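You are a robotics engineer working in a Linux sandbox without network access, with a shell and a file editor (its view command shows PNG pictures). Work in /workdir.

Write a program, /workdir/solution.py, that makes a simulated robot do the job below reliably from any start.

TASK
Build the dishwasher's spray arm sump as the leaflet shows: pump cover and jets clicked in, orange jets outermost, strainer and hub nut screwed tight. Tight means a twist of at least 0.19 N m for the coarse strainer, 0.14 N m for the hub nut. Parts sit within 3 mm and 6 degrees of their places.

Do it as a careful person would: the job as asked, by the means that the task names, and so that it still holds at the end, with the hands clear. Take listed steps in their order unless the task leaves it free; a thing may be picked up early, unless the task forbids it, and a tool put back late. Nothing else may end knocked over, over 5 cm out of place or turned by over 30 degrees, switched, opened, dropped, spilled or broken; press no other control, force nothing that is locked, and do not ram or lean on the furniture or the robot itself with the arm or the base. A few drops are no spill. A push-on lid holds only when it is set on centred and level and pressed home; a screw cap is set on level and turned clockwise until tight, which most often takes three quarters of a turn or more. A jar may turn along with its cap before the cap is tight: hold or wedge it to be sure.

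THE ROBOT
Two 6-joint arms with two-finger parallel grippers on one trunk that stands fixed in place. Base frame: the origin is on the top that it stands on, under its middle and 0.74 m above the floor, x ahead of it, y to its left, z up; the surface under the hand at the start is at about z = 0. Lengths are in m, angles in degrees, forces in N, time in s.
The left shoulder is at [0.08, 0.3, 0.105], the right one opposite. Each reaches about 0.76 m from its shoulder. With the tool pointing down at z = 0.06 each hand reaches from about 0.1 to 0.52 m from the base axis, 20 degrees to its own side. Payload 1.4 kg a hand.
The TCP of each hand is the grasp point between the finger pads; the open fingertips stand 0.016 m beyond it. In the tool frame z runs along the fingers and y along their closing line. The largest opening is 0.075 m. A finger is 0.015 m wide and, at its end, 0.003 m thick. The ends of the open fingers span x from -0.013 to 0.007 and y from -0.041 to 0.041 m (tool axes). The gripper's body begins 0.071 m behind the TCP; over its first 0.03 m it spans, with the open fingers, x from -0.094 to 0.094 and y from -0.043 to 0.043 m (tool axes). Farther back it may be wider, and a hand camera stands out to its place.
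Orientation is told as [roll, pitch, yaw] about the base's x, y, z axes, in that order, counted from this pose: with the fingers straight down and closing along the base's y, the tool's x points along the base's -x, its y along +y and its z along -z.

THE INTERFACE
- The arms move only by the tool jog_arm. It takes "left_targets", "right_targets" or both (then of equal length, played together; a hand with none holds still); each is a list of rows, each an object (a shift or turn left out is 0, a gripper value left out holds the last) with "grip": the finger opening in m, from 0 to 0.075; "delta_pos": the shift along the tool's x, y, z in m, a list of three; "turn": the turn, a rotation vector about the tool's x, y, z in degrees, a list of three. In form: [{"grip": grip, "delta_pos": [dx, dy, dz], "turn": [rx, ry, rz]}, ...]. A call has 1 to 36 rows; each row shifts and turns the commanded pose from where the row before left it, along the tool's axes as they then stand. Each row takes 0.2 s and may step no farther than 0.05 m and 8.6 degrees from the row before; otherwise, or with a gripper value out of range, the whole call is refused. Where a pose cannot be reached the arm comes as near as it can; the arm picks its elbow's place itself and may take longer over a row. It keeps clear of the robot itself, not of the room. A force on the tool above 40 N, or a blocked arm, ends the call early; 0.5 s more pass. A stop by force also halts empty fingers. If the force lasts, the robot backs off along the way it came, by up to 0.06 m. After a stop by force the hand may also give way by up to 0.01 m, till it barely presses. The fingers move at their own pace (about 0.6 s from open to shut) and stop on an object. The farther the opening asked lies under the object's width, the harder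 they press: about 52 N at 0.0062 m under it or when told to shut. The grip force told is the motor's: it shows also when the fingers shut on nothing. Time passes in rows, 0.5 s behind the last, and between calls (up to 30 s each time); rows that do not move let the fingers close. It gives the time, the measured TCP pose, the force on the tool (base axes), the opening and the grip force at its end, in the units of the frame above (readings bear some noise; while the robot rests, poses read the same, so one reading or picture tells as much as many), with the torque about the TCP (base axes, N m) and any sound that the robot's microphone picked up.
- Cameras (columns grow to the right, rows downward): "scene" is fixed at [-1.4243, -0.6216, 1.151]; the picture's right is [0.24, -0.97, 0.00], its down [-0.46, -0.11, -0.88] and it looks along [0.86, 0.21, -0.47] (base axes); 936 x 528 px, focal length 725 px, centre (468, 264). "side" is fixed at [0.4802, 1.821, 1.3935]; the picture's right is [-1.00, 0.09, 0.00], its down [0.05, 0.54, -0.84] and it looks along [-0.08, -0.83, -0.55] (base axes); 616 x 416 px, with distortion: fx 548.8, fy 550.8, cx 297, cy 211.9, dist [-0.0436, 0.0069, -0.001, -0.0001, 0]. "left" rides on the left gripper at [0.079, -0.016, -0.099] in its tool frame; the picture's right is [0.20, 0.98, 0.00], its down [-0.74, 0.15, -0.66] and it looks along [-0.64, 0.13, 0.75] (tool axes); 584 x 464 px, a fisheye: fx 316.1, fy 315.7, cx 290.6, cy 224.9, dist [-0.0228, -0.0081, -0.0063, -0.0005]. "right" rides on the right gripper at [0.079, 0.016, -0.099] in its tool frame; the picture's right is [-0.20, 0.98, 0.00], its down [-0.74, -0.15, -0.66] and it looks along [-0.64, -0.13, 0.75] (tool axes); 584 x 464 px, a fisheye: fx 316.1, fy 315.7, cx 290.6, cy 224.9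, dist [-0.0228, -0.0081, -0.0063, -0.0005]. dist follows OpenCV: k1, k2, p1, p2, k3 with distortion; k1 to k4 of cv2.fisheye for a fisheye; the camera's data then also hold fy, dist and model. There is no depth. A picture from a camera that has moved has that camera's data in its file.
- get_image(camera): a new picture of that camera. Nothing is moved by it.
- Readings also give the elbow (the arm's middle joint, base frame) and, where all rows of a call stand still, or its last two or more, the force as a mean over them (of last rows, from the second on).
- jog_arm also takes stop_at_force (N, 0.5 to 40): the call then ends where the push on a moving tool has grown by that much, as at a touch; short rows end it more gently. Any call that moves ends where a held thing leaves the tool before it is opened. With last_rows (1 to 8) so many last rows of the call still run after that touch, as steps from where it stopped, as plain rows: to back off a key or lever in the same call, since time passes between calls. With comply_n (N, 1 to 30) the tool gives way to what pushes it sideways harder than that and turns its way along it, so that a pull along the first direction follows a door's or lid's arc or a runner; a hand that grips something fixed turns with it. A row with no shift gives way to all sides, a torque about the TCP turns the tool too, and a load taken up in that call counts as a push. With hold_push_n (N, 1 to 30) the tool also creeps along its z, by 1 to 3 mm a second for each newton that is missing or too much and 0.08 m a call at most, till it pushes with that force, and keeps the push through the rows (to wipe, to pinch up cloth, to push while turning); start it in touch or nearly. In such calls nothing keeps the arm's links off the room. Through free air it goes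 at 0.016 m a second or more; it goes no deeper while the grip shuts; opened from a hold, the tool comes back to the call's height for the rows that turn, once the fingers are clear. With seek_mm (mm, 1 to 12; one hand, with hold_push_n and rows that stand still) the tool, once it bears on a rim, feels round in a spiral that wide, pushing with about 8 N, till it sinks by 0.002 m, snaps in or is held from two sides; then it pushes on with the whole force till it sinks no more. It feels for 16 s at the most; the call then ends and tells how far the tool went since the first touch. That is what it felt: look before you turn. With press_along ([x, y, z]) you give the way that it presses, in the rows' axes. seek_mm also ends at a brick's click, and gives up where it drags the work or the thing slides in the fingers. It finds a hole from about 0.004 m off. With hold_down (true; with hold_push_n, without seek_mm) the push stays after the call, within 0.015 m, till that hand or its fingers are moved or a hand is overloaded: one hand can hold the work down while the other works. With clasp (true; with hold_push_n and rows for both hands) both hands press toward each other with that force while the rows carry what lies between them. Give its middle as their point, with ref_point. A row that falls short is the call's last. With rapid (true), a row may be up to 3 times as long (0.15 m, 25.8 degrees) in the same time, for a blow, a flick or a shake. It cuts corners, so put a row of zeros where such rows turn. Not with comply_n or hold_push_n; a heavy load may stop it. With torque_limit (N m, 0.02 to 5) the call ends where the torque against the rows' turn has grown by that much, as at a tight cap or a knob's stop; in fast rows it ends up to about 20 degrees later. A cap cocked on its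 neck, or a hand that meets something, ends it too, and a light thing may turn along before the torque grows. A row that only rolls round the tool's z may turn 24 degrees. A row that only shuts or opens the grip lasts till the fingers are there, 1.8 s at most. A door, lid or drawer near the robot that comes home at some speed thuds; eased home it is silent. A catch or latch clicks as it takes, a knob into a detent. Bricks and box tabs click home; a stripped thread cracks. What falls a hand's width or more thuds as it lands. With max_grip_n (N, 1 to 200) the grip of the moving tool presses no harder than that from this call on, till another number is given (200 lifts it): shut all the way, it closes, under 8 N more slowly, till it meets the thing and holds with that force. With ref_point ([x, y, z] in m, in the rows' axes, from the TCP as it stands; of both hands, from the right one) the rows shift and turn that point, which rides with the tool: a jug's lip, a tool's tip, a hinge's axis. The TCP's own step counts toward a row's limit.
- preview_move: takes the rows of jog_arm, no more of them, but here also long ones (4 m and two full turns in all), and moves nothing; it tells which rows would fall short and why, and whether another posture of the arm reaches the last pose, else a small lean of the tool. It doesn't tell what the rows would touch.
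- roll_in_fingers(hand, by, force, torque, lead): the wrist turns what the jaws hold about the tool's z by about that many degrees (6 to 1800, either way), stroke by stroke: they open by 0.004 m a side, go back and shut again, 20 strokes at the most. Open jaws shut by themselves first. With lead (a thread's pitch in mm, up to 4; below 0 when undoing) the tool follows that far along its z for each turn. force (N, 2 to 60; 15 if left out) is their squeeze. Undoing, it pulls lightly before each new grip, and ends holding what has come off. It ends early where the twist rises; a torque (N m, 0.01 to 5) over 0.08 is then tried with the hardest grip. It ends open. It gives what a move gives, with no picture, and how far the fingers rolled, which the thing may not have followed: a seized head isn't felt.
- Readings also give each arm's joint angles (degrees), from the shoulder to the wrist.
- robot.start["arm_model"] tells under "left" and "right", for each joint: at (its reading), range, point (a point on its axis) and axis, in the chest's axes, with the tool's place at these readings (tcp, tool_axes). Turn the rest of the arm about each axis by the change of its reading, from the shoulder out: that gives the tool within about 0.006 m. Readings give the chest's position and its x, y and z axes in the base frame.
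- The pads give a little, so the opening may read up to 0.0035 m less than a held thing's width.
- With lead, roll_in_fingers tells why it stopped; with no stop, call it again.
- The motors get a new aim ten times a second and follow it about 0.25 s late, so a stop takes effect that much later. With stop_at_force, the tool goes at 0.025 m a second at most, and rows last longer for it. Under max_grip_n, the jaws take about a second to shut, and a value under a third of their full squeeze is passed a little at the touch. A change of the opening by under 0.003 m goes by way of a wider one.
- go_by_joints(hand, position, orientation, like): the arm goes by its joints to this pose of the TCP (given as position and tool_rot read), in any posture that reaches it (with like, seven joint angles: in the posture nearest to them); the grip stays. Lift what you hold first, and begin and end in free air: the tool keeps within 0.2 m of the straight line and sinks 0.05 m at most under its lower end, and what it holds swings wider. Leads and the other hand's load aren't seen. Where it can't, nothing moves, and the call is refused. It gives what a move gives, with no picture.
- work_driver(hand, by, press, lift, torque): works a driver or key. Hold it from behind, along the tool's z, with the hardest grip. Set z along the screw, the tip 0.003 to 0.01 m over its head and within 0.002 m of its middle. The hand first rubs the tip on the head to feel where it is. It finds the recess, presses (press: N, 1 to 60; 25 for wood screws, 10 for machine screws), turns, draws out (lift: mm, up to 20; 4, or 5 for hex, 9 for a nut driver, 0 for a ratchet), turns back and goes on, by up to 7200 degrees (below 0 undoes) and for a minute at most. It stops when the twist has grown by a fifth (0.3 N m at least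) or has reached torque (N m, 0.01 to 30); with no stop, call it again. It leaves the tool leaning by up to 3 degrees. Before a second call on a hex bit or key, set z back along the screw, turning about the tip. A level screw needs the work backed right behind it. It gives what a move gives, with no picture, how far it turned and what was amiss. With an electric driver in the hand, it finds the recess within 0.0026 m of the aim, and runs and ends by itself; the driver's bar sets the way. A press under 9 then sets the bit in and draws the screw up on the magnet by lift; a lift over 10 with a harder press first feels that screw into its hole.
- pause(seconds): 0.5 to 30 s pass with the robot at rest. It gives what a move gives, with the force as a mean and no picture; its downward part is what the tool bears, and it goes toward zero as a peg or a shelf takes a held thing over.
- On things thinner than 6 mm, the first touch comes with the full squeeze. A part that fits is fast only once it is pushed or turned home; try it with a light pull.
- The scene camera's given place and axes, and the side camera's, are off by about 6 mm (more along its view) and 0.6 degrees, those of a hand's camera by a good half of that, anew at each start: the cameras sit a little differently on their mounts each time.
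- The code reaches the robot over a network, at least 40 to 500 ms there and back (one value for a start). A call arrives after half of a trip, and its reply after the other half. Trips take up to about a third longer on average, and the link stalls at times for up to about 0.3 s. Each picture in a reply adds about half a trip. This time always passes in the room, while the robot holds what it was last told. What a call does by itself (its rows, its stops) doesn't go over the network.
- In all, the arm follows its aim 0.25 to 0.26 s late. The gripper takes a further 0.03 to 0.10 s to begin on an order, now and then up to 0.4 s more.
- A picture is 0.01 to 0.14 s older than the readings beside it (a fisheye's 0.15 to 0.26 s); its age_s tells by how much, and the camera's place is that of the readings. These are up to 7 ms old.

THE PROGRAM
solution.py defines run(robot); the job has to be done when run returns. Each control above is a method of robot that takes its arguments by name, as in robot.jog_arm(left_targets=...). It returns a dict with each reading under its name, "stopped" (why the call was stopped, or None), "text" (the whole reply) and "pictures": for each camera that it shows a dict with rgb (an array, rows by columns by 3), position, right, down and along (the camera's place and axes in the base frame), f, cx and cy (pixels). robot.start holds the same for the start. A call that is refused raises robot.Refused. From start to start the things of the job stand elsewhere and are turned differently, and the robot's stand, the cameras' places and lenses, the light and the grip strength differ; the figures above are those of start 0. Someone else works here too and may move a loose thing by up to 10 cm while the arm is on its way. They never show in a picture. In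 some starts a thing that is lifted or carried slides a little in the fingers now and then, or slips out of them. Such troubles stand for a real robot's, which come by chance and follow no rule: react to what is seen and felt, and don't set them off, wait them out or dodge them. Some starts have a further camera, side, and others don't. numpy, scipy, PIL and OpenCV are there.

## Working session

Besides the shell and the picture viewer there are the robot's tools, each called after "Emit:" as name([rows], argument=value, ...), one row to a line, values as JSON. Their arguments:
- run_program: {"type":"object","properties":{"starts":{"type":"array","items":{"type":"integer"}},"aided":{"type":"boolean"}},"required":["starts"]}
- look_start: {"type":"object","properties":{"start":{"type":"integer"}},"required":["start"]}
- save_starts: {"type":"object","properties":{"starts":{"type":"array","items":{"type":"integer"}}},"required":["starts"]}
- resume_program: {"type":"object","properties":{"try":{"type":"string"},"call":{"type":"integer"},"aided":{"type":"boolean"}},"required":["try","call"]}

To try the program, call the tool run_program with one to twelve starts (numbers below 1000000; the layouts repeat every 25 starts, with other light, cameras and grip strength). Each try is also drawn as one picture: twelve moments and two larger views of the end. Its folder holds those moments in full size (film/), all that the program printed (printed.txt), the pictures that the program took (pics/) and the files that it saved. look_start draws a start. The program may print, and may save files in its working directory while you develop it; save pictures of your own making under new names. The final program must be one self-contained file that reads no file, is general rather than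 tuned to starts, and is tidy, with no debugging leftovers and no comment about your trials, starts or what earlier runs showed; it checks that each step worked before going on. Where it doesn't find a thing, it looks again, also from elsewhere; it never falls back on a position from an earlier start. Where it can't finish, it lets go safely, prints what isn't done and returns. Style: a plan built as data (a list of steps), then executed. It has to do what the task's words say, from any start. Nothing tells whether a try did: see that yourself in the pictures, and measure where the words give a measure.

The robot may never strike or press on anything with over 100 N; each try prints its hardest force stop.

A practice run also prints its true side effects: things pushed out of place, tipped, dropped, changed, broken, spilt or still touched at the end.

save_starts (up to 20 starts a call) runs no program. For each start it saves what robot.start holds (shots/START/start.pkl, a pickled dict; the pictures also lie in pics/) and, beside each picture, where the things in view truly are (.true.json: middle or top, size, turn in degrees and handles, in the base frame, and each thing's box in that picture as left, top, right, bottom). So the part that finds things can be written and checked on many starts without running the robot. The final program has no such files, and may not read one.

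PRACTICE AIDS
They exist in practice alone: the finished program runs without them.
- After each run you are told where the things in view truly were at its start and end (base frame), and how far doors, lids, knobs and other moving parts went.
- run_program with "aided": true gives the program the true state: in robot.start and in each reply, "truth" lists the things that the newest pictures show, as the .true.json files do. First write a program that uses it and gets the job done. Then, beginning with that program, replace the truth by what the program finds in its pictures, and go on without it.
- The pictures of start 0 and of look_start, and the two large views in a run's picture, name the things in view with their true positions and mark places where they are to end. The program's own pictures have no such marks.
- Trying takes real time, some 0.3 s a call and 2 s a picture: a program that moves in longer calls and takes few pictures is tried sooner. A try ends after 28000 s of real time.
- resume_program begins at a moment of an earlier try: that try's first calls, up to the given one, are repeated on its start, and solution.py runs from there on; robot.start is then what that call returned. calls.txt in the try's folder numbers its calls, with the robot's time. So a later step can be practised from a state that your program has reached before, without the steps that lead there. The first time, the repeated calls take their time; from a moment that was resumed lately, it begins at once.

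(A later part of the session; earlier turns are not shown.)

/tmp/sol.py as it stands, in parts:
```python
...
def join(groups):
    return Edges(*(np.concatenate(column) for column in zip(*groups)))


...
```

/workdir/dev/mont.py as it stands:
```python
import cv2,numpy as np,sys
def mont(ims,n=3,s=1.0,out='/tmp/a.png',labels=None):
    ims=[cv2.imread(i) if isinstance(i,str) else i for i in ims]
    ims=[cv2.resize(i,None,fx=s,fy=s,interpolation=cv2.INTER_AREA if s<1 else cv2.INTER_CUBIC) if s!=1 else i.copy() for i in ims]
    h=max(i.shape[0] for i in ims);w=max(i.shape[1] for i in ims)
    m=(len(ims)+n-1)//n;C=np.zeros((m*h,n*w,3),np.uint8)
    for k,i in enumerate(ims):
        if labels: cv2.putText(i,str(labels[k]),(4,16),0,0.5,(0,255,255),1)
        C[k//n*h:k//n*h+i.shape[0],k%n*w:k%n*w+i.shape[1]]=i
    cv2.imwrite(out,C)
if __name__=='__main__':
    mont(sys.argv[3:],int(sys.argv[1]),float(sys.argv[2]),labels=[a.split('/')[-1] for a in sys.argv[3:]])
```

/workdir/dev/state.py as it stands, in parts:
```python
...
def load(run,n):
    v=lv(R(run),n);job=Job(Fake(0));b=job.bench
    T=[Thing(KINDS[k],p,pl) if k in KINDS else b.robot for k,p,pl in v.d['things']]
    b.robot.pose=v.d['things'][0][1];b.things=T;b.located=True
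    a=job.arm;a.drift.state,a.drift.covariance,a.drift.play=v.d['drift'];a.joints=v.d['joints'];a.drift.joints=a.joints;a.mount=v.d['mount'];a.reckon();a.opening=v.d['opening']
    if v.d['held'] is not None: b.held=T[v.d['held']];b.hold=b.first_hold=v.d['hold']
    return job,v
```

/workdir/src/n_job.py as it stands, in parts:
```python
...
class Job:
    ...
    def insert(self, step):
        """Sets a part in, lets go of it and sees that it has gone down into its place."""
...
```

```bash
cd /workdir; awk '/===== screw coarse/{p=1} /===== insert thrust/{p=0} p' runs/026_start218/dev.txt | grep -A16 "  down" | tail -10 | cut -c1-220; python3 - <<'E'
import json,numpy as np
for n in (210,212,225,232): print(n,json.load(open('/workdir/runs/025_start218/pics/%03d_right.json'%n))['position'])
E
ls runs/026_start218/pics | grep png | awk -F_ '$1>250 && $1<300' | tr '\n' ' '; grep -h -B1 -A4 "TW stroke.* z \(5[89]\|6[01]\)\." runs/02[012]_*/dev.txt | cut -c1-200 | head -30
```

```text
   TW cmd 145.75 got 146.26 Tz 0.11 w 41.30
    c266 r t474 [421.4 -94.4 115.9] w41.3 g39 F [-3.8 -2.6 -4.5] T[-0.70 0.41 0.11] lag [0.1 1.5 -1.4 1.6 -0.1 -2.3] {'torque_limit': 0.2} 
  TW stroke -90.00 Tz 0.11 left 1.70 z 53.00
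    c267 r t475 [421.2 -94.3 115.9] w41.3 g39 F [-5.6 -4.3 -5.4] T[-0.08 -0.23 0.05] lag [0.1 0.8 -0.5 0.5 -0.0 -0.3]  
    c268 r t476 [421.0 -94.3 116.1] w58.5 g0 F [-1.7 -1.8 -2.0] T[0.00 0.01 -0.01] lag [0.1 0.8 -0.5 0.5 -0.1 -0.3] {'max_grip_n': 200} 
    c269 r t478 [411.7 -92.9 142.8] w58.5 g0 F [1.0 -0.8 -2.8] T[0.10 -0.01 0.07] lag [0.6 -0.4 -1.4 1.0 -0.7 -0.9]  
  AFTER -90.00 [423.2 -95.1 83.0]
  look 270 0.72 428 moved [0.6 0.7 -1.3] [-0.1 0.3 -0.2] resid [0.2 0.1 0.1] 
  sight coarse strainer 0.85 84 by [0.1 0.6 -1.0] [-0.1 -0.1 1.2] at [421.1 -93.2 82.0] TRUE [419.0 -86.0 82.0] tilt 0 yaw -116.0 err [2.1 -7.8 1.0]
grasp coarse strainer width 11.20 tool z [19.7 37.4 -90.6] joints [27.0 19.5 70.4 69.3 14.1 32.7]
210 [0.3694, -0.1907, 0.2272]
212 [0.3711, -0.1914, 0.2257]
225 [0.3814, -0.1944, 0.1915]
232 [0.3129, -0.0221, 0.2272]
252_right.png 256_right.png 267_right.png 272_right.png 274_right.png 276_right.png 279_right.png 287_right.png 289_right.png 293_right.png     c295 r t479 [422.7 -85.0 121.8] w41.0 g38 F [-7.1 -5.1 -3.7] T[0.07 0.00 0.09] lag [0.4 2.2 -0.9 1.0 -1.2 -1.3] {'torque_limit': 0.2} 
  TW stroke -120.00 Tz 0.09 left 1.82 z 58.11
    c296 r t480 [421.9 -85.5 121.8] w41.0 g38 F [-3.4 -1.9 -3.1] T[0.02 -0.06 0.00] lag [0.2 1.0 -0.7 0.4 -0.5 -0.3]  
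    c297 r t482 [421.9 -85.4 121.9] w58.2 g0 F [-3.1 -2.4 -2.9] T[0.04 0.03 -0.03] lag [0.3 1.0 -0.7 0.4 -0.6 -0.4] {'max_grip_n': 200} 
    c298 r t483 [414.0 -80.5 148.5] w58.2 g0 F [-1.6 -2.0 -2.6] T[0.05 -0.02 0.05] lag [0.5 1.0 -1.0 1.2 -0.7 -1.0]  
  AFTER -120.00 [426.5 -86.4 88.1]
--
    c254 r t390 [418.5 -97.1 125.9] w10.9 g32 F [-5.7 -5.4 -4.0] T[0.14 -0.03 0.02] lag [0.6 2.0 -1.3 1.0 -1.1 -1.0] {'torque_limit': 0.2} 
  TW stroke -105.00 Tz 0.02 left 0.97 z 59.27
    c255 r t391 [418.4 -97.2 126.3] w10.9 g32 F [-1.6 -1.5 -1.1] T[0.04 0.00 -0.01] lag [0.2 1.1 -0.7 0.7 -0.5 -0.4]  
    c256 r t393 [418.5 -97.2 126.3] w24.1 g0 F [-0.4 -0.7 -0.5] T[0.05 0.02 0.03] lag [0.2 1.1 -0.8 0.8 -0.4 -0.4] {'max_grip_n': 200} 
    c257 r t394 [410.7 -96.0 152.2] w24.1 g0 F [0.4 -0.2 -3.5] T[0.04 -0.04 0.09] lag [0.5 -1.3 -0.6 0.4 -0.7 -0.7]  
  AFTER -105.00 [421.0 -97.2 89.3]
--
    c209 r t338 [424.8 -93.3 122.9] w41.3 g36 F [-5.3 -4.8 -3.4] T[0.06 -0.01 0.04] lag [0.5 1.9 -1.0 1.1 -0.7 -1.0] {'torque_limit': 0.2} 
  TW stroke -105.00 Tz 0.04 left 1.72 z 60.19
    c210 r t339 [424.5 -93.5 123.3] w41.3 g36 F [-0.6 0.0 -1.7] T[0.04 0.05 -0.01] lag [0.2 0.6 -0.7 0.8 -0.5 -0.4]  
    c211 r t340 [424.4 -93.5 123.4] w58.3 g0 F [-0.4 -0.6 -1.6] T[0.02 0.00 0.05] lag [0.3 0.7 -0.8 0.9 -0.6 -0.5] {'max_grip_n': 200} 
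    c212 r t342 [415.4 -91.4 145.9] w58.3 g0 F [0.6 -0.9 -2.8] T[0.09 -0.01 0.08] lag [0.6 -0.4 -1.8 1.6 -0.9 -0.9]  
  AFTER -105.00 [427.7 -94.0 90.2]
--
    c213 r t319 [415.7 -97.1 125.6] w41.4 g35 F [-5.1 -5.4 -3.9] T[0.07 -0.03 0.09] lag [0.6 1.9 -0.8 0.7 -0.9 -1.3] {'torque_limit': 0.2} 
  TW stroke -120.00 Tz 0.09 left 0.94 z 61.53
    c214 r t320 [415.6 -97.1 126.2] w41.4 g35 F [0.6 -0.1 -0.3] T[0.00 -0.01 0.00] lag [0.3 0.9 -0.4 0.4 -0.5 -0.4]  
    c215 r t321 [415.6 -97.1 126.3] w58.3 g0 F [-0.5 -0.1 -1.1] T[0.04 -0.05 0.02] lag [0.3 0.9 -0.4 0.4 -0.5 -0.4] {'max_grip_n': 200} 
    c216 r t322 [406.5 -97.2 152.7] w58.3 g0 F [-2.3 -3.0 -3.1] T[0.04 -0.03 0.06] lag [0.6 1.2 -1.5 0.8 -0.6 -0.9]  
  AFTER -120.00 [417.8 -97.8 91.6]
```

```bash
cd /workdir; cat > solution.py <<'E'
import sys;sys.path.insert(0,'/workdir/dev')
import mont
def run(robot):
    print('\n'.join(l for l in robot.start['text'].split('\n') if not l.startswith(('left','chest'))))
E
```

```text
(no output)
```

Emit:
resume_program(try="025_start218", call=195)

```text
start 218: the program ran to its end; ended at 370 s after 0 calls; force stops 0; side effects: coarse basket is still touched; picture: runs/027_start218/film.png
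truly, at the start (base frame, m): pump impeller middle [0.183, -0.508, 0.012], turned 16.0 degrees; check valve middle [0.323, -0.5, 0.035], turned -90.0 degrees; steel screen middle [0.373, 0.195, 0.039], turned 0.0 degrees; fine filter middle [0.481, -0.36, 0.049], turned -90.0 degrees; thrust washer middle [0.263, -0.498, 0.028], turned -90.0 degrees; new spray arm middle [0.196, -0.05, 0.023], turned 136.0 degrees; pump cover middle [0.487, -0.558, 0.014], turned -54.0 degrees; coarse strainer middle [0.478, -0.46, 0.049], turned -90.0 degrees; hub nut middle [0.152, -0.297, 0.011], turned -94.0 degrees; drive jet middle [0.265, -0.403, 0.033], turned -90.0 degrees; wash jet middle [0.323, -0.355, 0.033], turned -90.0 degrees; wash jet middle [0.323, -0.451, 0.033], turned -90.0 degrees; wash jet middle [0.265, -0.355, 0.033], turned -90.0 degrees; wash jet middle [0.265, -0.451, 0.033], turned -90.0 degrees; drive jet middle [0.323, -0.403, 0.033], turned -90.0 degrees; steel brush cup middle [0.253, -0.61, 0.043], turned 0.0 degrees
truly, at the end (base frame, m): steel screen middle [0.432, -0.159, 0.081], turned -90.0 degrees; fine filter middle [0.419, -0.087, 0.057], turned -90.0 degrees; thrust washer middle [0.263, -0.498, 0.028], turned -90.0 degrees; new spray arm middle [0.195, -0.051, 0.023], turned 136.0 degrees; pump cover middle [0.436, -0.228, 0.043], turned -15.0 degrees; coarse strainer middle [0.417, -0.087, 0.106], turned -115.0 degrees; hub nut middle [0.152, -0.297, 0.011], turned -94.0 degrees; drive jet middle [0.265, -0.403, 0.033], turned -90.0 degrees; wash jet middle [0.323, -0.355, 0.033], turned -90.0 degrees; wash jet middle [0.323, -0.451, 0.033], turned -90.0 degrees; wash jet middle [0.265, -0.355, 0.033], turned -90.0 degrees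; wash jet middle [0.265, -0.451, 0.033], turned -90.0 degrees; drive jet middle [0.323, -0.403, 0.033], turned -90.0 degrees; dishwasher sump middle [0.431, -0.16, 0.083], turned -90.0 degrees; sump board middle [0.373, -0.14, 0.017], turned -90.0 degrees; spray arm sump leaflet middle [0.643, -0.125, 0.133], turned -90.0 degrees
time: 369.4
right_position: [0.4183, -0.0892, 0.1382]
right_tool_rot: [-1.0, -23.3, -26.3]
right_contact_force: [-5.3, -4.3, -4.0]
right_wrist_torque: [0.07, -0.01, 0.09]
right_gripper_width: 0.0408
right_grip_force: 39.5
right_joint angles: [33.7, 27.5, 0.0, 66.8, 74.5, 110.5, 58.2]
right_elbow: [0.1785, -0.2219, 0.3399]
right joints allow a turn about the tool's z of: [50.0, -180.0]
head pan, tilt: [-5.3, 56.0]
```

```bash
cd /workdir; dev/build
```

```text
2292 lines; longest 119
```

```bash
cd /workdir; cat > solution.py <<'E'
import sys;sys.path.insert(0,'/workdir/dev')
import mont
def run(robot):
    print('\n'.join(l for l in robot.start['text'].split('\n') if not l.startswith(('left','chest','right_elbow','head','right joints allow'))))
E
```

```text
(no output)
```

Emit:
resume_program(try="025_start218", call=191)

```text
start 218: the program ran to its end; ended at 359 s after 0 calls; force stops 0; side effects: coarse basket is still touched; picture: runs/028_start218/film.png
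truly, at the start (base frame, m): pump impeller middle [0.183, -0.508, 0.012], turned 16.0 degrees; check valve middle [0.323, -0.5, 0.035], turned -90.0 degrees; steel screen middle [0.373, 0.195, 0.039], turned 0.0 degrees; fine filter middle [0.481, -0.36, 0.049], turned -90.0 degrees; thrust washer middle [0.263, -0.498, 0.028], turned -90.0 degrees; new spray arm middle [0.196, -0.05, 0.023], turned 136.0 degrees; pump cover middle [0.487, -0.558, 0.014], turned -54.0 degrees; coarse strainer middle [0.478, -0.46, 0.049], turned -90.0 degrees; hub nut middle [0.152, -0.297, 0.011], turned -94.0 degrees; drive jet middle [0.265, -0.403, 0.033], turned -90.0 degrees; wash jet middle [0.323, -0.355, 0.033], turned -90.0 degrees; wash jet middle [0.323, -0.451, 0.033], turned -90.0 degrees; wash jet middle [0.265, -0.355, 0.033], turned -90.0 degrees; wash jet middle [0.265, -0.451, 0.033], turned -90.0 degrees; drive jet middle [0.323, -0.403, 0.033], turned -90.0 degrees; steel brush cup middle [0.253, -0.61, 0.043], turned 0.0 degrees
truly, at the end (base frame, m): steel screen middle [0.432, -0.159, 0.081], turned -90.0 degrees; fine filter middle [0.421, -0.088, 0.057], turned -91.0 degrees; thrust washer middle [0.263, -0.498, 0.028], turned -90.0 degrees; new spray arm middle [0.195, -0.05, 0.023], turned 136.0 degrees; pump cover middle [0.436, -0.228, 0.043], turned -15.0 degrees; coarse strainer middle [0.421, -0.089, 0.09], turned -11.0 degrees; hub nut middle [0.152, -0.297, 0.011], turned -94.0 degrees; wash jet middle [0.323, -0.355, 0.033], turned -90.0 degrees; dishwasher sump middle [0.431, -0.16, 0.083], turned -90.0 degrees; sump board middle [0.373, -0.14, 0.017], turned -90.0 degrees; spray arm sump leaflet middle [0.643, -0.125, 0.133], turned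 -90.0 degrees; dish towel middle [0.511, 0.315, 0.021], its own corners [[0.38, 0.371, 0.003], [0.47, 0.332, 0.001], [0.645, 0.288, 0.002], [0.508, 0.222, 0.0]], 23% lying open
time: 359.3
right_position: [0.4206, -0.0941, 0.1207]
right_tool_rot: [-0.3, -17.7, 77.9]
right_contact_force: [5.4, 2.8, 1.7]
right_wrist_torque: [0.06, 0.0, -0.05]
right_gripper_width: 0.0408
right_grip_force: 39.5
right_joint angles: [28.9, 27.7, 0.0, 70.2, 70.1, 76.9, -47.6]
```

Emit:
resume_program(try="025_start218", call=194)

```text
start 218: the program ran to its end; ended at 363 s after 0 calls; force stops 0; side effects: coarse basket is still touched; picture: runs/029_start218/film.png
truly, at the start (base frame, m): pump impeller middle [0.183, -0.508, 0.012], turned 16.0 degrees; check valve middle [0.323, -0.5, 0.035], turned -90.0 degrees; steel screen middle [0.373, 0.195, 0.039], turned 0.0 degrees; fine filter middle [0.481, -0.36, 0.049], turned -90.0 degrees; thrust washer middle [0.263, -0.498, 0.028], turned -90.0 degrees; new spray arm middle [0.196, -0.05, 0.023], turned 136.0 degrees; pump cover middle [0.487, -0.558, 0.014], turned -54.0 degrees; coarse strainer middle [0.478, -0.46, 0.049], turned -90.0 degrees; hub nut middle [0.152, -0.297, 0.011], turned -94.0 degrees; drive jet middle [0.265, -0.403, 0.033], turned -90.0 degrees; wash jet middle [0.323, -0.355, 0.033], turned -90.0 degrees; wash jet middle [0.323, -0.451, 0.033], turned -90.0 degrees; wash jet middle [0.265, -0.355, 0.033], turned -90.0 degrees; wash jet middle [0.265, -0.451, 0.033], turned -90.0 degrees; drive jet middle [0.323, -0.403, 0.033], turned -90.0 degrees; steel brush cup middle [0.253, -0.61, 0.043], turned 0.0 degrees
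truly, at the end (base frame, m): steel screen middle [0.432, -0.159, 0.081], turned -90.0 degrees; fine filter middle [0.42, -0.088, 0.058], turned -90.0 degrees; thrust washer middle [0.263, -0.498, 0.028], turned -90.0 degrees; new spray arm middle [0.195, -0.051, 0.023], turned 136.0 degrees; coarse strainer middle [0.42, -0.09, 0.102], turned -14.0 degrees; hub nut middle [0.152, -0.297, 0.011], turned -94.0 degrees; wash jet middle [0.323, -0.355, 0.033], turned -90.0 degrees; dishwasher sump middle [0.431, -0.16, 0.083], turned -90.0 degrees; sump board middle [0.373, -0.14, 0.017], turned -90.0 degrees; spray arm sump leaflet middle [0.643, -0.125, 0.133], turned -90.0 degrees; dish towel middle [0.511, 0.315, 0.021], its own corners [[0.38, 0.371, 0.003], [0.47, 0.332, 0.001], [0.645, 0.288, 0.002], [0.508, 0.222, 0.0]], 23% lying open
time: 363.1
right_position: [0.4189, -0.0954, 0.1322]
right_tool_rot: [-2.0, -19.2, 74.7]
right_contact_force: [7.2, 2.5, 2.7]
right_mean force: [6.51, 2.46, 2.72]
right_wrist_torque: [0.0, 0.07, 0.06]
right_gripper_width: 0.0412
right_grip_force: 39.4
right_joint angles: [29.0, 24.6, 0.0, 72.3, 68.0, 77.8, -43.8]
```

```bash
cd /workdir; dev/build
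```

```text
2292 lines; longest 119
```

```bash
cd /workdir; ls; wc -l src/*; md5sum solution.py; ls runs | tail -30
```

```text
dev
old
pics
runs
shots
solution.py
src
start0
      0 src/__pycache__
    103 src/a_geometry.py
    172 src/b_shapes.py
     63 src/c_gripper.py
    224 src/d_matching.py
     33 src/devlog.py
     96 src/e_chain.py
    312 src/f_arm.py
    125 src/g_parts.py
     39 src/h_room.py
    163 src/i_kinds.py
    114 src/j_finding.py
    198 src/k_bench.py
    231 src/l_hand.py
    130 src/m_choosing.py
    374 src/n_job.py
   2377 total
ff8b219f1595504a16dc6c1fa6e06705  solution.py
023_start200
023_start201
023_start202
023_start203
023_start205
023_start206
023_start207
023_start211
023_start212
023_start214
023_start216
023_start222
024_start224
025_start204
025_start208
025_start209
025_start210
025_start213
025_start215
025_start217
025_start218
025_start219
025_start220
025_start221
025_start223
026_start215
026_start218
027_start218
028_start218
029_start218wc: src/__pycache__: Is a directory
```

```bash
cd /workdir; cat src/n_job*
```

```text
from m_choosing import *  # DEV


# ---------------------------------------------------------------- the job

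STOWED = (35, -25, 100, 88, 0, 0)
VANTAGES = ([(facing, -5, 78, 90, 25, -85) for facing in (0, 12, -14)]
            + [(facing, 10, 62, 90, -25, 85) for facing in (35, 20)])
LOOKOUTS = ([(facing, -5, 78, 90, 25, -85) for facing in (8, 30, 52, -14, -36, -58, -80, -102)],
            [(facing, -5, 78, 90, -25, 85) for facing in (-91, -69)]
            + [(facing, 10, 62, 90, -25, 85) for facing in (-47, -25, -3, 19, 41, 63)])


class Job:
    """The right arm carries out the steps; each action is a method that raises Trouble if it fails."""

    ATTEMPTS = 8

    def __init__(self, robot):
        self.robot = robot
        self.arm, self.idle_arm = Arm(robot, "right"), Arm(robot, "left")
        body = Shape().tube(60, 0, 400).solid((-150, -850, 0), (750, WALL / MM, 400))
        for arm in (self.arm, self.idle_arm):
            body.tube(66 if arm is self.arm else 100, 0, 145, arm.chain.base[:2] / MM)
        self.bench = Bench(self.arm, Kind("robot", body))
        self.hand = Hand(self.arm, self.bench)
        self.planner = Planner(self.hand)
        self.prepared = self.oriented = self.surveyed = False
        self.parts, self.failures = {}, 0

    def carry_out(self, step):
        """Tries a step till it has worked, looking at everything anew after each failure."""
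        self.hand.daring = 0
        for self.failures in range(self.ATTEMPTS):
            say('=====', step.action, step.kind.name, self.failures)  # DEV
            try:
                if not self.prepared:
                    self.prepare()
                if not self.oriented:
                    self.orient()
                if not self.surveyed and not self.bench.held:
                    self.survey()
                getattr(self, step.action)(step)
                return True
            except Exception as trouble:
                print(f"{step}: {trouble}")
                say('TROUBLE', str(trouble), '' if isinstance(trouble, Trouble) else __import__('traceback').format_exc())  # DEV
                self.oriented = self.surveyed = False
        return False

    # -- looking round

    def prepare(self):
        """Puts the left arm out of the way, and finds how the right hand's camera sits."""
        self.idle_arm.follow(self.idle_arm.overhead(STOWED))
        mounted = self.arm.find_mount(self.robot.start["pictures"]["right"])
        for joints in LOOKOUTS[0]:
            if not mounted:
                self.arm.follow(self.arm.overhead(joints))
                mounted = self.arm.find_mount(self.robot.get_image(camera="right")["pictures"]["right"])
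        say('mount', mounted)  # DEV
        self.prepared = True

    def look_from(self, joints):
        self.hand.go(self.arm.overhead(joints))
        return self.bench.look()

    def orient(self):
        """Frees the hand from the work, takes it up and finds the sump."""
        arm, bench = self.arm, self.bench
        if bench.held and bench.held.placed:
            self.hand.let_go()
        if not bench.held and arm.opening < 0.004:
            arm.grip(0.008)
        if arm.cramped:
            self.hand.move(shifted(arm.pose, heading(arm.joints[0]) * 0.03 + Z * 0.015))
        lookouts = VANTAGES if bench.located else VANTAGES + LOOKOUTS[0] + LOOKOUTS[1]
        if not any(bench.locate_sump(self.look_from(joints)) for joints in lookouts):
            raise Trouble("the sump is nowhere to be seen")
        for thing in bench.things:
            if thing.placed and thing.kind is SPRAY_ARM:
                bench.find_turn(thing, bench.look())
        self.oriented = True

    def survey(self):
        """Finds all loose things. If a part stays missing, it looks from elsewhere, and in the tub."""
        bench, views = self.bench, []
        doubted = bench.loose()
        bench.things = [thing for thing in bench.things if thing not in doubted]
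        for lookouts in LOOKOUTS:
            views += [self.look_from(joints) for joints in lookouts]
            bench.things += [thing for thing in doubted if bench.confirm(thing, views)]
            doubted = []
            bench.find_beside_sump(views)
            if not any(kind.pinches for kind in bench.missing()):
                break
        else:
            bench.find_in_sump(views)
        self.surveyed = True

    # -- bringing a part to its seat

    def fetch(self, step):
        """Picks up a part for this step. It is set down anew first if no grasp suits its seat, if it
        lies and had better be stood up, or if it keeps failing as it is held."""
        bench, hand, planner = self.bench, self.hand, self.planner
        for laid in range(5):
            things = [bench.held] if bench.held else [thing for thing in bench.loose() if thing.kind is step.kind]
            if not things:
                raise Trouble(f"no {step.kind.name} is to be seen")
            lying = laid < 2 and angle_between(things[0].pose[:3, 2], Z) > 60
            afresh = step.kind.stands and (lying or bench.held and self.failures > 1)
            for thing in () if afresh else things:
                grasp = planner.best_grasp(thing, step)
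                if grasp:
                    if not bench.held:
                        hand.pick(thing, *grasp)
                    self.parts[step] = thing
                    return thing
            _, pose, grasp = planner.best_lay(things[0], step)
            if not bench.held:
                hand.pick(things[0], *grasp)
            hand.lay(pose)
            self.find_again(things[0])
        raise Trouble(f"the {step.kind.name} cannot be turned the right way up")

    def find_again(self, thing):
        """Sees how a part that was set down has come to rest."""
        arm, bench = self.arm, self.bench
        bench.things.remove(thing)
        views = []
        for rung in (4, 7):
            self.hand.go(arm.ladder(arm.pose)[1:rung + 1], grip=OPEN)
            views.append(bench.look())
        if not bench.find_near(thing.kind, thing.middle, views):
            self.survey()

    def set_in(self, step):
        """Brings the held part over its seat, lowers it from gate to gate and feels it in.
        Each time it catches on a rim, the next try aims a little to another side."""
        arm, bench, hand = self.arm, self.bench, self.hand
        thing, room, hold = bench.held, bench.room(), bench.hold
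        score = self.planner.rate_seats(step, inverse(hold)[None], bench.pinch, room)[:, 0]
        if step.torque:
            seats = shifted(self.planner.seats(step), Z * step.rest * MM)
            score += hand.stroke(seats @ inverse(hold), bench.pinch, room, seats[0, :3, 3], STROKE) / 20
        if score.max() < 0:
            raise Trouble(f"the {thing.kind.name} cannot be set in as it is held")
        within = (step.play * MM / 2, 0.002, 1, 0.4 if step.kind is SCREEN else 6)
        loose = [bench.one(kind) for kind in step.seat if kind is not TUB]

        def seat():
            return self.planner.seats(step)[score.argmax()]

        def tool_at(height, aside=0):
            return shifted(seat(), Z * height * MM + aside) @ inverse(bench.hold)

        def height_now():
            return (arm.pose @ bench.hold - seat())[2, 3] / MM

        def measure():
            view = bench.look(*loose)
            seen = [bench.sight(base, view, 0.001, 3) for base in loose]
            say('  seat off', (thing.pose - seat())[:3, 3] / MM, spin_of(thing.pose @ inverse(seat())))  # DEV
            return view, all(seen)

        def lower(height, aside=0):
            if gap(bench.hold, hold)[1] > 5:
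                if self.planner.rate_seats(step, inverse(bench.hold)[None], bench.pinch, room)[score.argmax()] < 0:
                    raise Trouble(f"the {thing.kind.name} has turned in the fingers")
            if height_now() > height + 14:
                hand.move(arm.ladder(tool_at(height))[:2][-1], 0.005)
            hand.settle(tool_at(height, aside), bench.hold[:3, 3], within)

        def press(force):
            arm.lean_on(seat()[:3, 3], -Z * force)
            arm.ease(0.8)
            hand.check_grip()

        def sink(aside, snaps):
            """Goes down by steps, and presses lightly where the part stays behind. Tells if it gets down."""
            lower(step.entry + 3, aside)
            for height in (*np.arange(step.entry - 6, step.rest, -9), step.rest - 2.5):
                caught = max(height + 3.5, step.depth)
                if arm.snaps == snaps and height_now() > height + 1:
                    arm.nudge(tool_at(height, aside), bench.hold[:3, 3], within, free=False)
                    say('  probe got', height, height_now(), aside * 1000)  # DEV
                if arm.snaps == snaps and height_now() > caught:
                    press(step.touch)
                    say('  pressed', height_now())  # DEV
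                    if arm.snaps == snaps and height_now() > caught:
                        return False
            return True

        def feel_in(aside):
            """Tells if the part has snapped in or, if it is not to snap, is seen to have gone in."""
            snaps = arm.snaps
            if not sink(aside, snaps) and step.push:
                hand.seek(step.push)
                say('  sought', height_now())  # DEV
            say('  down', height_now())  # DEV
            for share in (0.4, 1, 1.3, 1.5) if step.push else ():
                if arm.snaps == snaps and -9 < height_now() < step.depth + 1:
                    press(step.push * share)
            arm.ease(0.8)
            hand.check_grip()
            if step.push:
                return arm.snaps > snaps
            measure()
            return step.admits((thing.pose - seat())[:3, 3] / MM)

        say('seat', score.max(), 'joints', arm.chain.solve(tool_at(0)))  # DEV
        ladder = arm.ladder(tool_at(step.gates[1]))
        hand.travel(ladder[min(len(ladder) - 1, round((step.gates[0] - step.gates[1]) / 10))])
        view, seen = measure()
        bench.check_unmoved(view)
        if not seen and step.push:
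            raise Trouble("the place for the part is not where it was")
        for gate in step.gates[1:]:
            for _ in range(3):
                lower(gate)
                measure()
                if np.abs(arm.miss(tool_at(gate), bench.hold[:3, 3], within)).max() < 2:
                    break
        for attempt in range(3 if step.push else 6):
            thing.placed = feel_in(heading(137.5 * attempt + 60 * self.failures) * np.sqrt(attempt) * MM)
            if thing.placed:
                return
            hand.move(shifted(arm.pose, Z * (step.gates[-1] + 3 - height_now()) * MM), 0.003, free=False)
            measure()
            lower(step.gates[-1])
            measure()
        raise Trouble(f"the {thing.kind.name} does not go in")

    def to_seat(self, thing, step):
        """Takes a part to sit in its place, turned as it is."""
        seats = self.planner.seats(step)
        turn = seats[0, :3, :3] if step.kind is SCREEN else about(2, bearing(thing.pose[:3, 0]))
        self.bench.put(thing, frame(seats[0, :3, 3], turn))

    def seen_seated(self, thing, step, depth):
        """Tells if a part is seen to sit in its place, from here or from farther off. None if unseen."""
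        arm, bench, seated = self.arm, self.bench, None
        for attempt in range(4):
            if attempt:
                self.hand.go(arm.ladder(arm.pose)[:5] if attempt == 1 else arm.overhead(VANTAGES[attempt - 2]))
            self.to_seat(thing, step)
            seat = thing.pose
            if bench.sight(thing, bench.look(thing), 0.0015, 2, 0.002):
                off = (thing.pose - seat)[:3, 3] / MM
                say('  SEATED', off)  # DEV
                seated = np.hypot(*off[:2]) < 4 and off[2] < depth
                if seated:
                    return True
                if bench.match.support > 0.6 and bench.match.count > 100 and attempt:
                    return False
        return seated

    def seen_on_thread(self, thing, pivot, near):
        """Sees how a part stands on its thread, from here if the hand is near, and else from above."""
        bench = self.bench
        for joints in [None] * near + VANTAGES:
            thing.stand(pivot, bearing(thing.pose[:3, 0]))
            view = self.look_from(joints) if joints else bench.look(thing)
            if joints and thing.kind.period:
                bench.find_turn(thing, view)
            if bench.sight(thing, view, 0.001, 8, 0.002):
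                thing.stand(pivot, bearing(thing.pose[:3, 0]))
                return True
        return False

    # -- the actions

    def bring(self, step):
        """Fetches a part and sets it in, unless it has got there in an earlier try. Returns it."""
        seat = self.planner.seats(step)[0]
        for thing in self.bench.loose() if self.failures and not step.push else ():
            if thing.kind is step.kind and step.admits((thing.pose - seat)[:3, 3] / MM):
                thing.placed, self.parts[step] = angle_between(thing.pose[:3, 2], Z) < 6, thing
        if step not in self.parts or not self.parts[step].placed:
            self.fetch(step)
            self.set_in(step)
        return self.parts[step]

    def insert(self, step):
        """Sets a part in, lets go of it and sees that it has gone down into its place."""
        thing = self.bring(step)
        if self.bench.held:
            self.hand.let_go()
        if not self.seen_seated(thing, step, step.depth + 0.5):
            thing.placed = False
            raise Trouble(f"the {thing.kind.name} does not sit in its place")

    def click(self, step):
        """Presses a part in till it is heard to snap, and lets go without its popping out."""
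        thing = self.bring(step)
        snaps = self.arm.snaps
        try:
            if self.bench.held:
                self.hand.let_go()
        finally:
            thing.placed = self.arm.snaps >= snaps
            self.to_seat(thing, step)
        if not thing.placed:
            raise Trouble(f"the {thing.kind.name} has popped out again")

    def screw(self, step):
        """Sets a part on its thread and turns it, stroke by stroke, till it is tight."""
        arm, bench, hand = self.arm, self.bench, self.hand
        thing, grasp, turned = self.bring(step), None, 0
        while turned > -3600:
            pivot = self.planner.seats(step)[0, :3, 3]
            if not bench.held:
                thing.placed = self.seen_on_thread(thing, pivot, near=bool(turned))
                if not thing.placed:
                    raise Trouble(f"the {thing.kind.name} is not seen on its thread")
                degrees, grasp = self.planner.best_stroke(thing, pivot, STROKE)
                hand.grasp(thing, *grasp, 0)
            elif not grasp:
                degrees = -hand.stroke(arm.pose[None], bench.pinch, bench.room(), pivot, STROKE)[0]
            if hand.twist(pivot, degrees, step.torque):
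                hand.let_go()
                if self.seen_seated(thing, step, 4) is False:
                    raise Trouble(f"the {thing.kind.name} is tight, but does not sit in its place")
                return
            turned += min(degrees, -30)
            if grasp and not thing.kind.period:
                hand.wind_back(pivot, degrees, *grasp)
            else:
                hand.let_go()
            say('  AFTER', turned, thing.middle * 1000)  # DEV
        raise Trouble(f"the {thing.kind.name} does not come tight")

    def align(self, step):
        """Pushes the spray arm round till it lies in line, within so many degrees of play.
        What one push has fallen short by is added to the next."""
        bench = self.bench
        thing, degrees, extra = bench.one(step.kind), 0, 0
        for attempt in range(8):
            self.to_seat(thing, step)
            if not any(bench.find_turn(thing, self.look_from(joints)) for joints in VANTAGES):
                raise Trouble(f"the {thing.kind.name} is not to be seen")
            off = wrap(bearing(self.planner.seats(step)[0, :3, 0]) - bearing(thing.pose[:3, 0]), 180)
            say('  align', off)  # DEV
            if abs(off) < step.play + attempt / 3:
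                return
            extra = extra + off if off * degrees > 0 and abs(extra + off) < 4 else 0
            tool, degrees = self.planner.best_push(thing, off + extra)
            self.hand.push(thing, tool, degrees)
            bench.put(thing, turn_about(thing.middle, Z * degrees) @ thing.pose)
        raise Trouble(f"the {thing.kind.name} does not stay in line")

    def withdraw(self):
        """Puts back whatever is still held, and takes the hand up and away."""
        bench, hand = self.bench, self.hand
        try:
            if bench.held and bench.held.placed:
                hand.let_go()
            elif bench.held:
                hand.lay(hand.grasped, wary=False)
            hand.go(self.arm.overhead(LOOKOUTS[0][4]))
        except (Trouble, self.robot.Refused) as trouble:
            print(f"While withdrawing: {trouble}")


def run(robot):
    job = Job(robot)
    for index, step in enumerate(PLAN):
        if not job.carry_out(step):
            print("Not done:", "; ".join(map(str, PLAN[index:])))
            break
    else:
        print("The sump is built.")
    job.withdraw()
```

```bash
cd /workdir; cat src/m_choosing*
```

```text
from l_hand import *  # DEV


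# ---------------------------------------------------------------- choosing grasps

def both_ends(here, there):
    return np.minimum(here, there) + (here + there) / 4


class Planner:
    """Chooses how to hold a part, so that it can be taken from where it lies to where it goes."""

    def __init__(self, hand):
        self.hand, self.bench = hand, hand.bench

    def no_way(self, why):
        """The trouble to raise. At the next try, the arm may come nearer to its limits."""
        self.hand.daring = min(self.hand.daring + 2, SLACK + 1)
        return Trouble(why)

    def seats(self, step):
        turns = about(2, np.array(step.yaws))
        seats = [self.bench.one(kind).pose @ frame(np.array(at) * MM, turns) for kind, at in step.seat.items()]
        return frame(np.mean(seats, axis=0)[:, :3, 3], seats[0][:, :3, :3])

    def rate_seats(self, step, tools, pinch, room):
        """For each yaw of the seat and each of these grasps, how well the part can be set in."""
        seats = self.seats(step)
        free = room.clearance(shifted(seats, Z * step.gates[0] * MM), np.vstack(step.kind.pieces)) >= 9
        score = np.full((len(seats), len(tools)), -np.inf)
        score[free] = self.hand.rate(shifted(seats[free], Z * step.rest * MM)[:, None] @ tools, pinch, room, step.rise)
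        return score

    def grasps(self, thing, room):
        """For each of its pinches, the grasps by which a part can be picked up, with their ratings."""
        if thing is self.bench.held:
            yield self.bench.pinch, inverse(self.bench.hold)[None], np.array([60])
            return
        for wide in thing.kind.pinches:
            for pinch in (wide, wide.narrow()):
                here = self.hand.rate(thing.pose @ pinch.tools, pinch, room, 0.015)
                if (here > 0).any():
                    yield pinch, pinch.tools[here > 0], np.maximum(here[here > 0] - pinch.cost, 1)
                if (here > 0).mean() > 0.05:
                    break

    def best_grasp(self, thing, step):
        """The pinch and the hand's pose on the part that suit both ends of its way, or None."""
        room, options = self.bench.room(thing), []
        for pinch, tools, here in self.grasps(thing, room):
            there = self.rate_seats(step, tools, pinch, room).max(0)
            score = both_ends(here, there)
            options.append((score.max(), pinch, tools[score.argmax()]))
            say('  option', pinch.width * 1000, len(tools), (there > 0).sum(), here[score.argmax()], there[score.argmax()])  # DEV
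        score, *grasp = max(options, key=lambda option: option[0], default=(0,))
        return grasp if score > 0 else None

    def free_spots(self, room):
        """A few level places within easy reach that lie far from all things and from each other."""
        heights = room.height(GRID)
        away = GRID - self.hand.arm.chain.base
        level = (cv2.dilate(heights, None) == cv2.erode(heights, None)) & (heights < (BOARD + 1) * MM)
        space = cv2.distanceTransform(level.astype(np.uint8), cv2.DIST_L2, 5) * CELL
        space *= (np.abs(np.linalg.norm(away, axis=-1) - 0.32) < 0.12) & (np.abs(bearing(away) - 10) < 60)
        for _ in range(4):
            cell = np.unravel_index(space.argmax(), space.shape)
            if space[cell] > 0.035:
                yield GRID[cell] + Z * heights[cell]
            space[np.linalg.norm(GRID - GRID[cell], axis=-1) < 0.09] = 0

    def best_lay(self, thing, step):
        """How to set a part down anew: whether it can then be taken to its seat, the pose to set
        it down in, and the grasp for that."""
        kind, room, options = thing.kind, self.bench.room(thing), []
        grasps, toward = list(self.grasps(thing, room)), about(2, np.array(ALL_ROUND))
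        onward = [(pinch, pinch.tools[pinch.yaw % 180 == 0]) for pinch in kind.pinches if pinch.all_round]
        onward = [(pinch, tools[self.rate_seats(step, tools, pinch, room).max(0) > 0]) for pinch, tools in onward]
        for spot, tilt in product(self.free_spots(room), {sign * lay for lay in kind.lays for sign in (-1, 1)}):
            stands = kind.stands and abs(tilt) < 60
            settled = 0 if stands else np.sign(tilt) * min(kind.tilts, key=lambda rest: abs(rest - 90))
            lying = kind.resting(spot, toward @ about(1, settled))
            helps = np.full(len(lying), stands)
            for pinch, tools in () if stands else onward:
                helps |= (self.hand.rate(lying[:, None] @ tools, pinch, room, 0.015) > 35).any(1)
            worth = 100 * helps + 60 * stands - 0.4 * abs(tilt - settled) - 0.1 * abs(settled)
            for pinch, tools, here in grasps:
                square = about(2, 90 - bearing(tools[:, :3, 0 if pinch.endwise else 1]))
                poses = kind.resting(spot, (toward @ about(1, tilt))[:, None] @ square)
                clear = room.clearance(shifted(poses[:, 0], Z * 0.008), np.vstack(kind.pieces)) >= 9
                score = both_ends(here, self.hand.rate(poses @ tools, pinch, room, 0.015))
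                score = np.where(clear[:, None], score + worth[:, None], -np.inf)
                turn, grasp = np.unravel_index(score.argmax(), score.shape)
                options.append((score.max(), helps[turn], poses[turn, grasp], (pinch, tools[grasp])))
        score, *lay = max(options, key=lambda option: option[0], default=(0,))
        if score <= 0:
            raise self.no_way(f"the {kind.name} cannot be taken hold of where it lies")
        say('  lay', score, lay[0], carry(lay[1], kind.middle) * 1000, 'axis', lay[1][:3, 2] * 100)  # DEV
        return lay

    def best_stroke(self, thing, pivot, degrees):
        """The grasp from which a seated part can be turned by the most of so many degrees."""
        room, options = self.bench.room(thing), []
        for pinch in thing.kind.pinches[:2]:
            score = self.hand.rate(thing.pose @ pinch.tools, pinch, room)
            tools, score = pinch.tools[score > 0], score[score > 0]
            if len(tools):
                reach = self.hand.stroke(thing.pose @ tools, pinch, room, pivot, degrees)
                best = (reach + score).argmax()
                options.append((reach[best] + score[best], reach[best], pinch, tools[best]))
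        _, reach, *grasp = max(options, key=lambda option: option[0], default=(0, 0))
        if not reach:
            raise self.no_way(f"the hand has no room to turn the {thing.kind.name}")
        return reach * np.sign(degrees), grasp

    def best_push(self, thing, degrees):
        """Where the fingertips touch the spray arm's side, to swing it by the most of so many degrees."""
        hand, pivot, sense = self.hand, thing.middle, np.sign(degrees)
        points = carry(POKE.tools, hand.arm.points(POKE.opening))
        beside = np.where(points[..., 2] < thing.kind.height, sense * points[..., 1], -1).max(1)
        tools = shifted(POKE.tools, -Y * sense * (beside[:, None] + ARM_SIDE * MM))
        tools = np.vstack([tools, turn_about(np.zeros(3), Z * 180) @ tools])
        starts = turn_about(pivot, -Z * sense * RUN_UP) @ thing.pose @ tools
        score = hand.rate(starts, POKE, self.bench.room(), 0.02)
        tools, score = tools[score > 0], score[score > 0]
        if len(tools):
            reach = hand.stroke(thing.pose @ tools, POKE, self.bench.room(thing, *self.bench.jets()), pivot, degrees)
            best = np.argmax((reach + score) * (reach > 0))
            if reach[best]:
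                return tools[best], reach[best] * sense
        raise self.no_way(f"the hand has no room to push the {thing.kind.name}")
```

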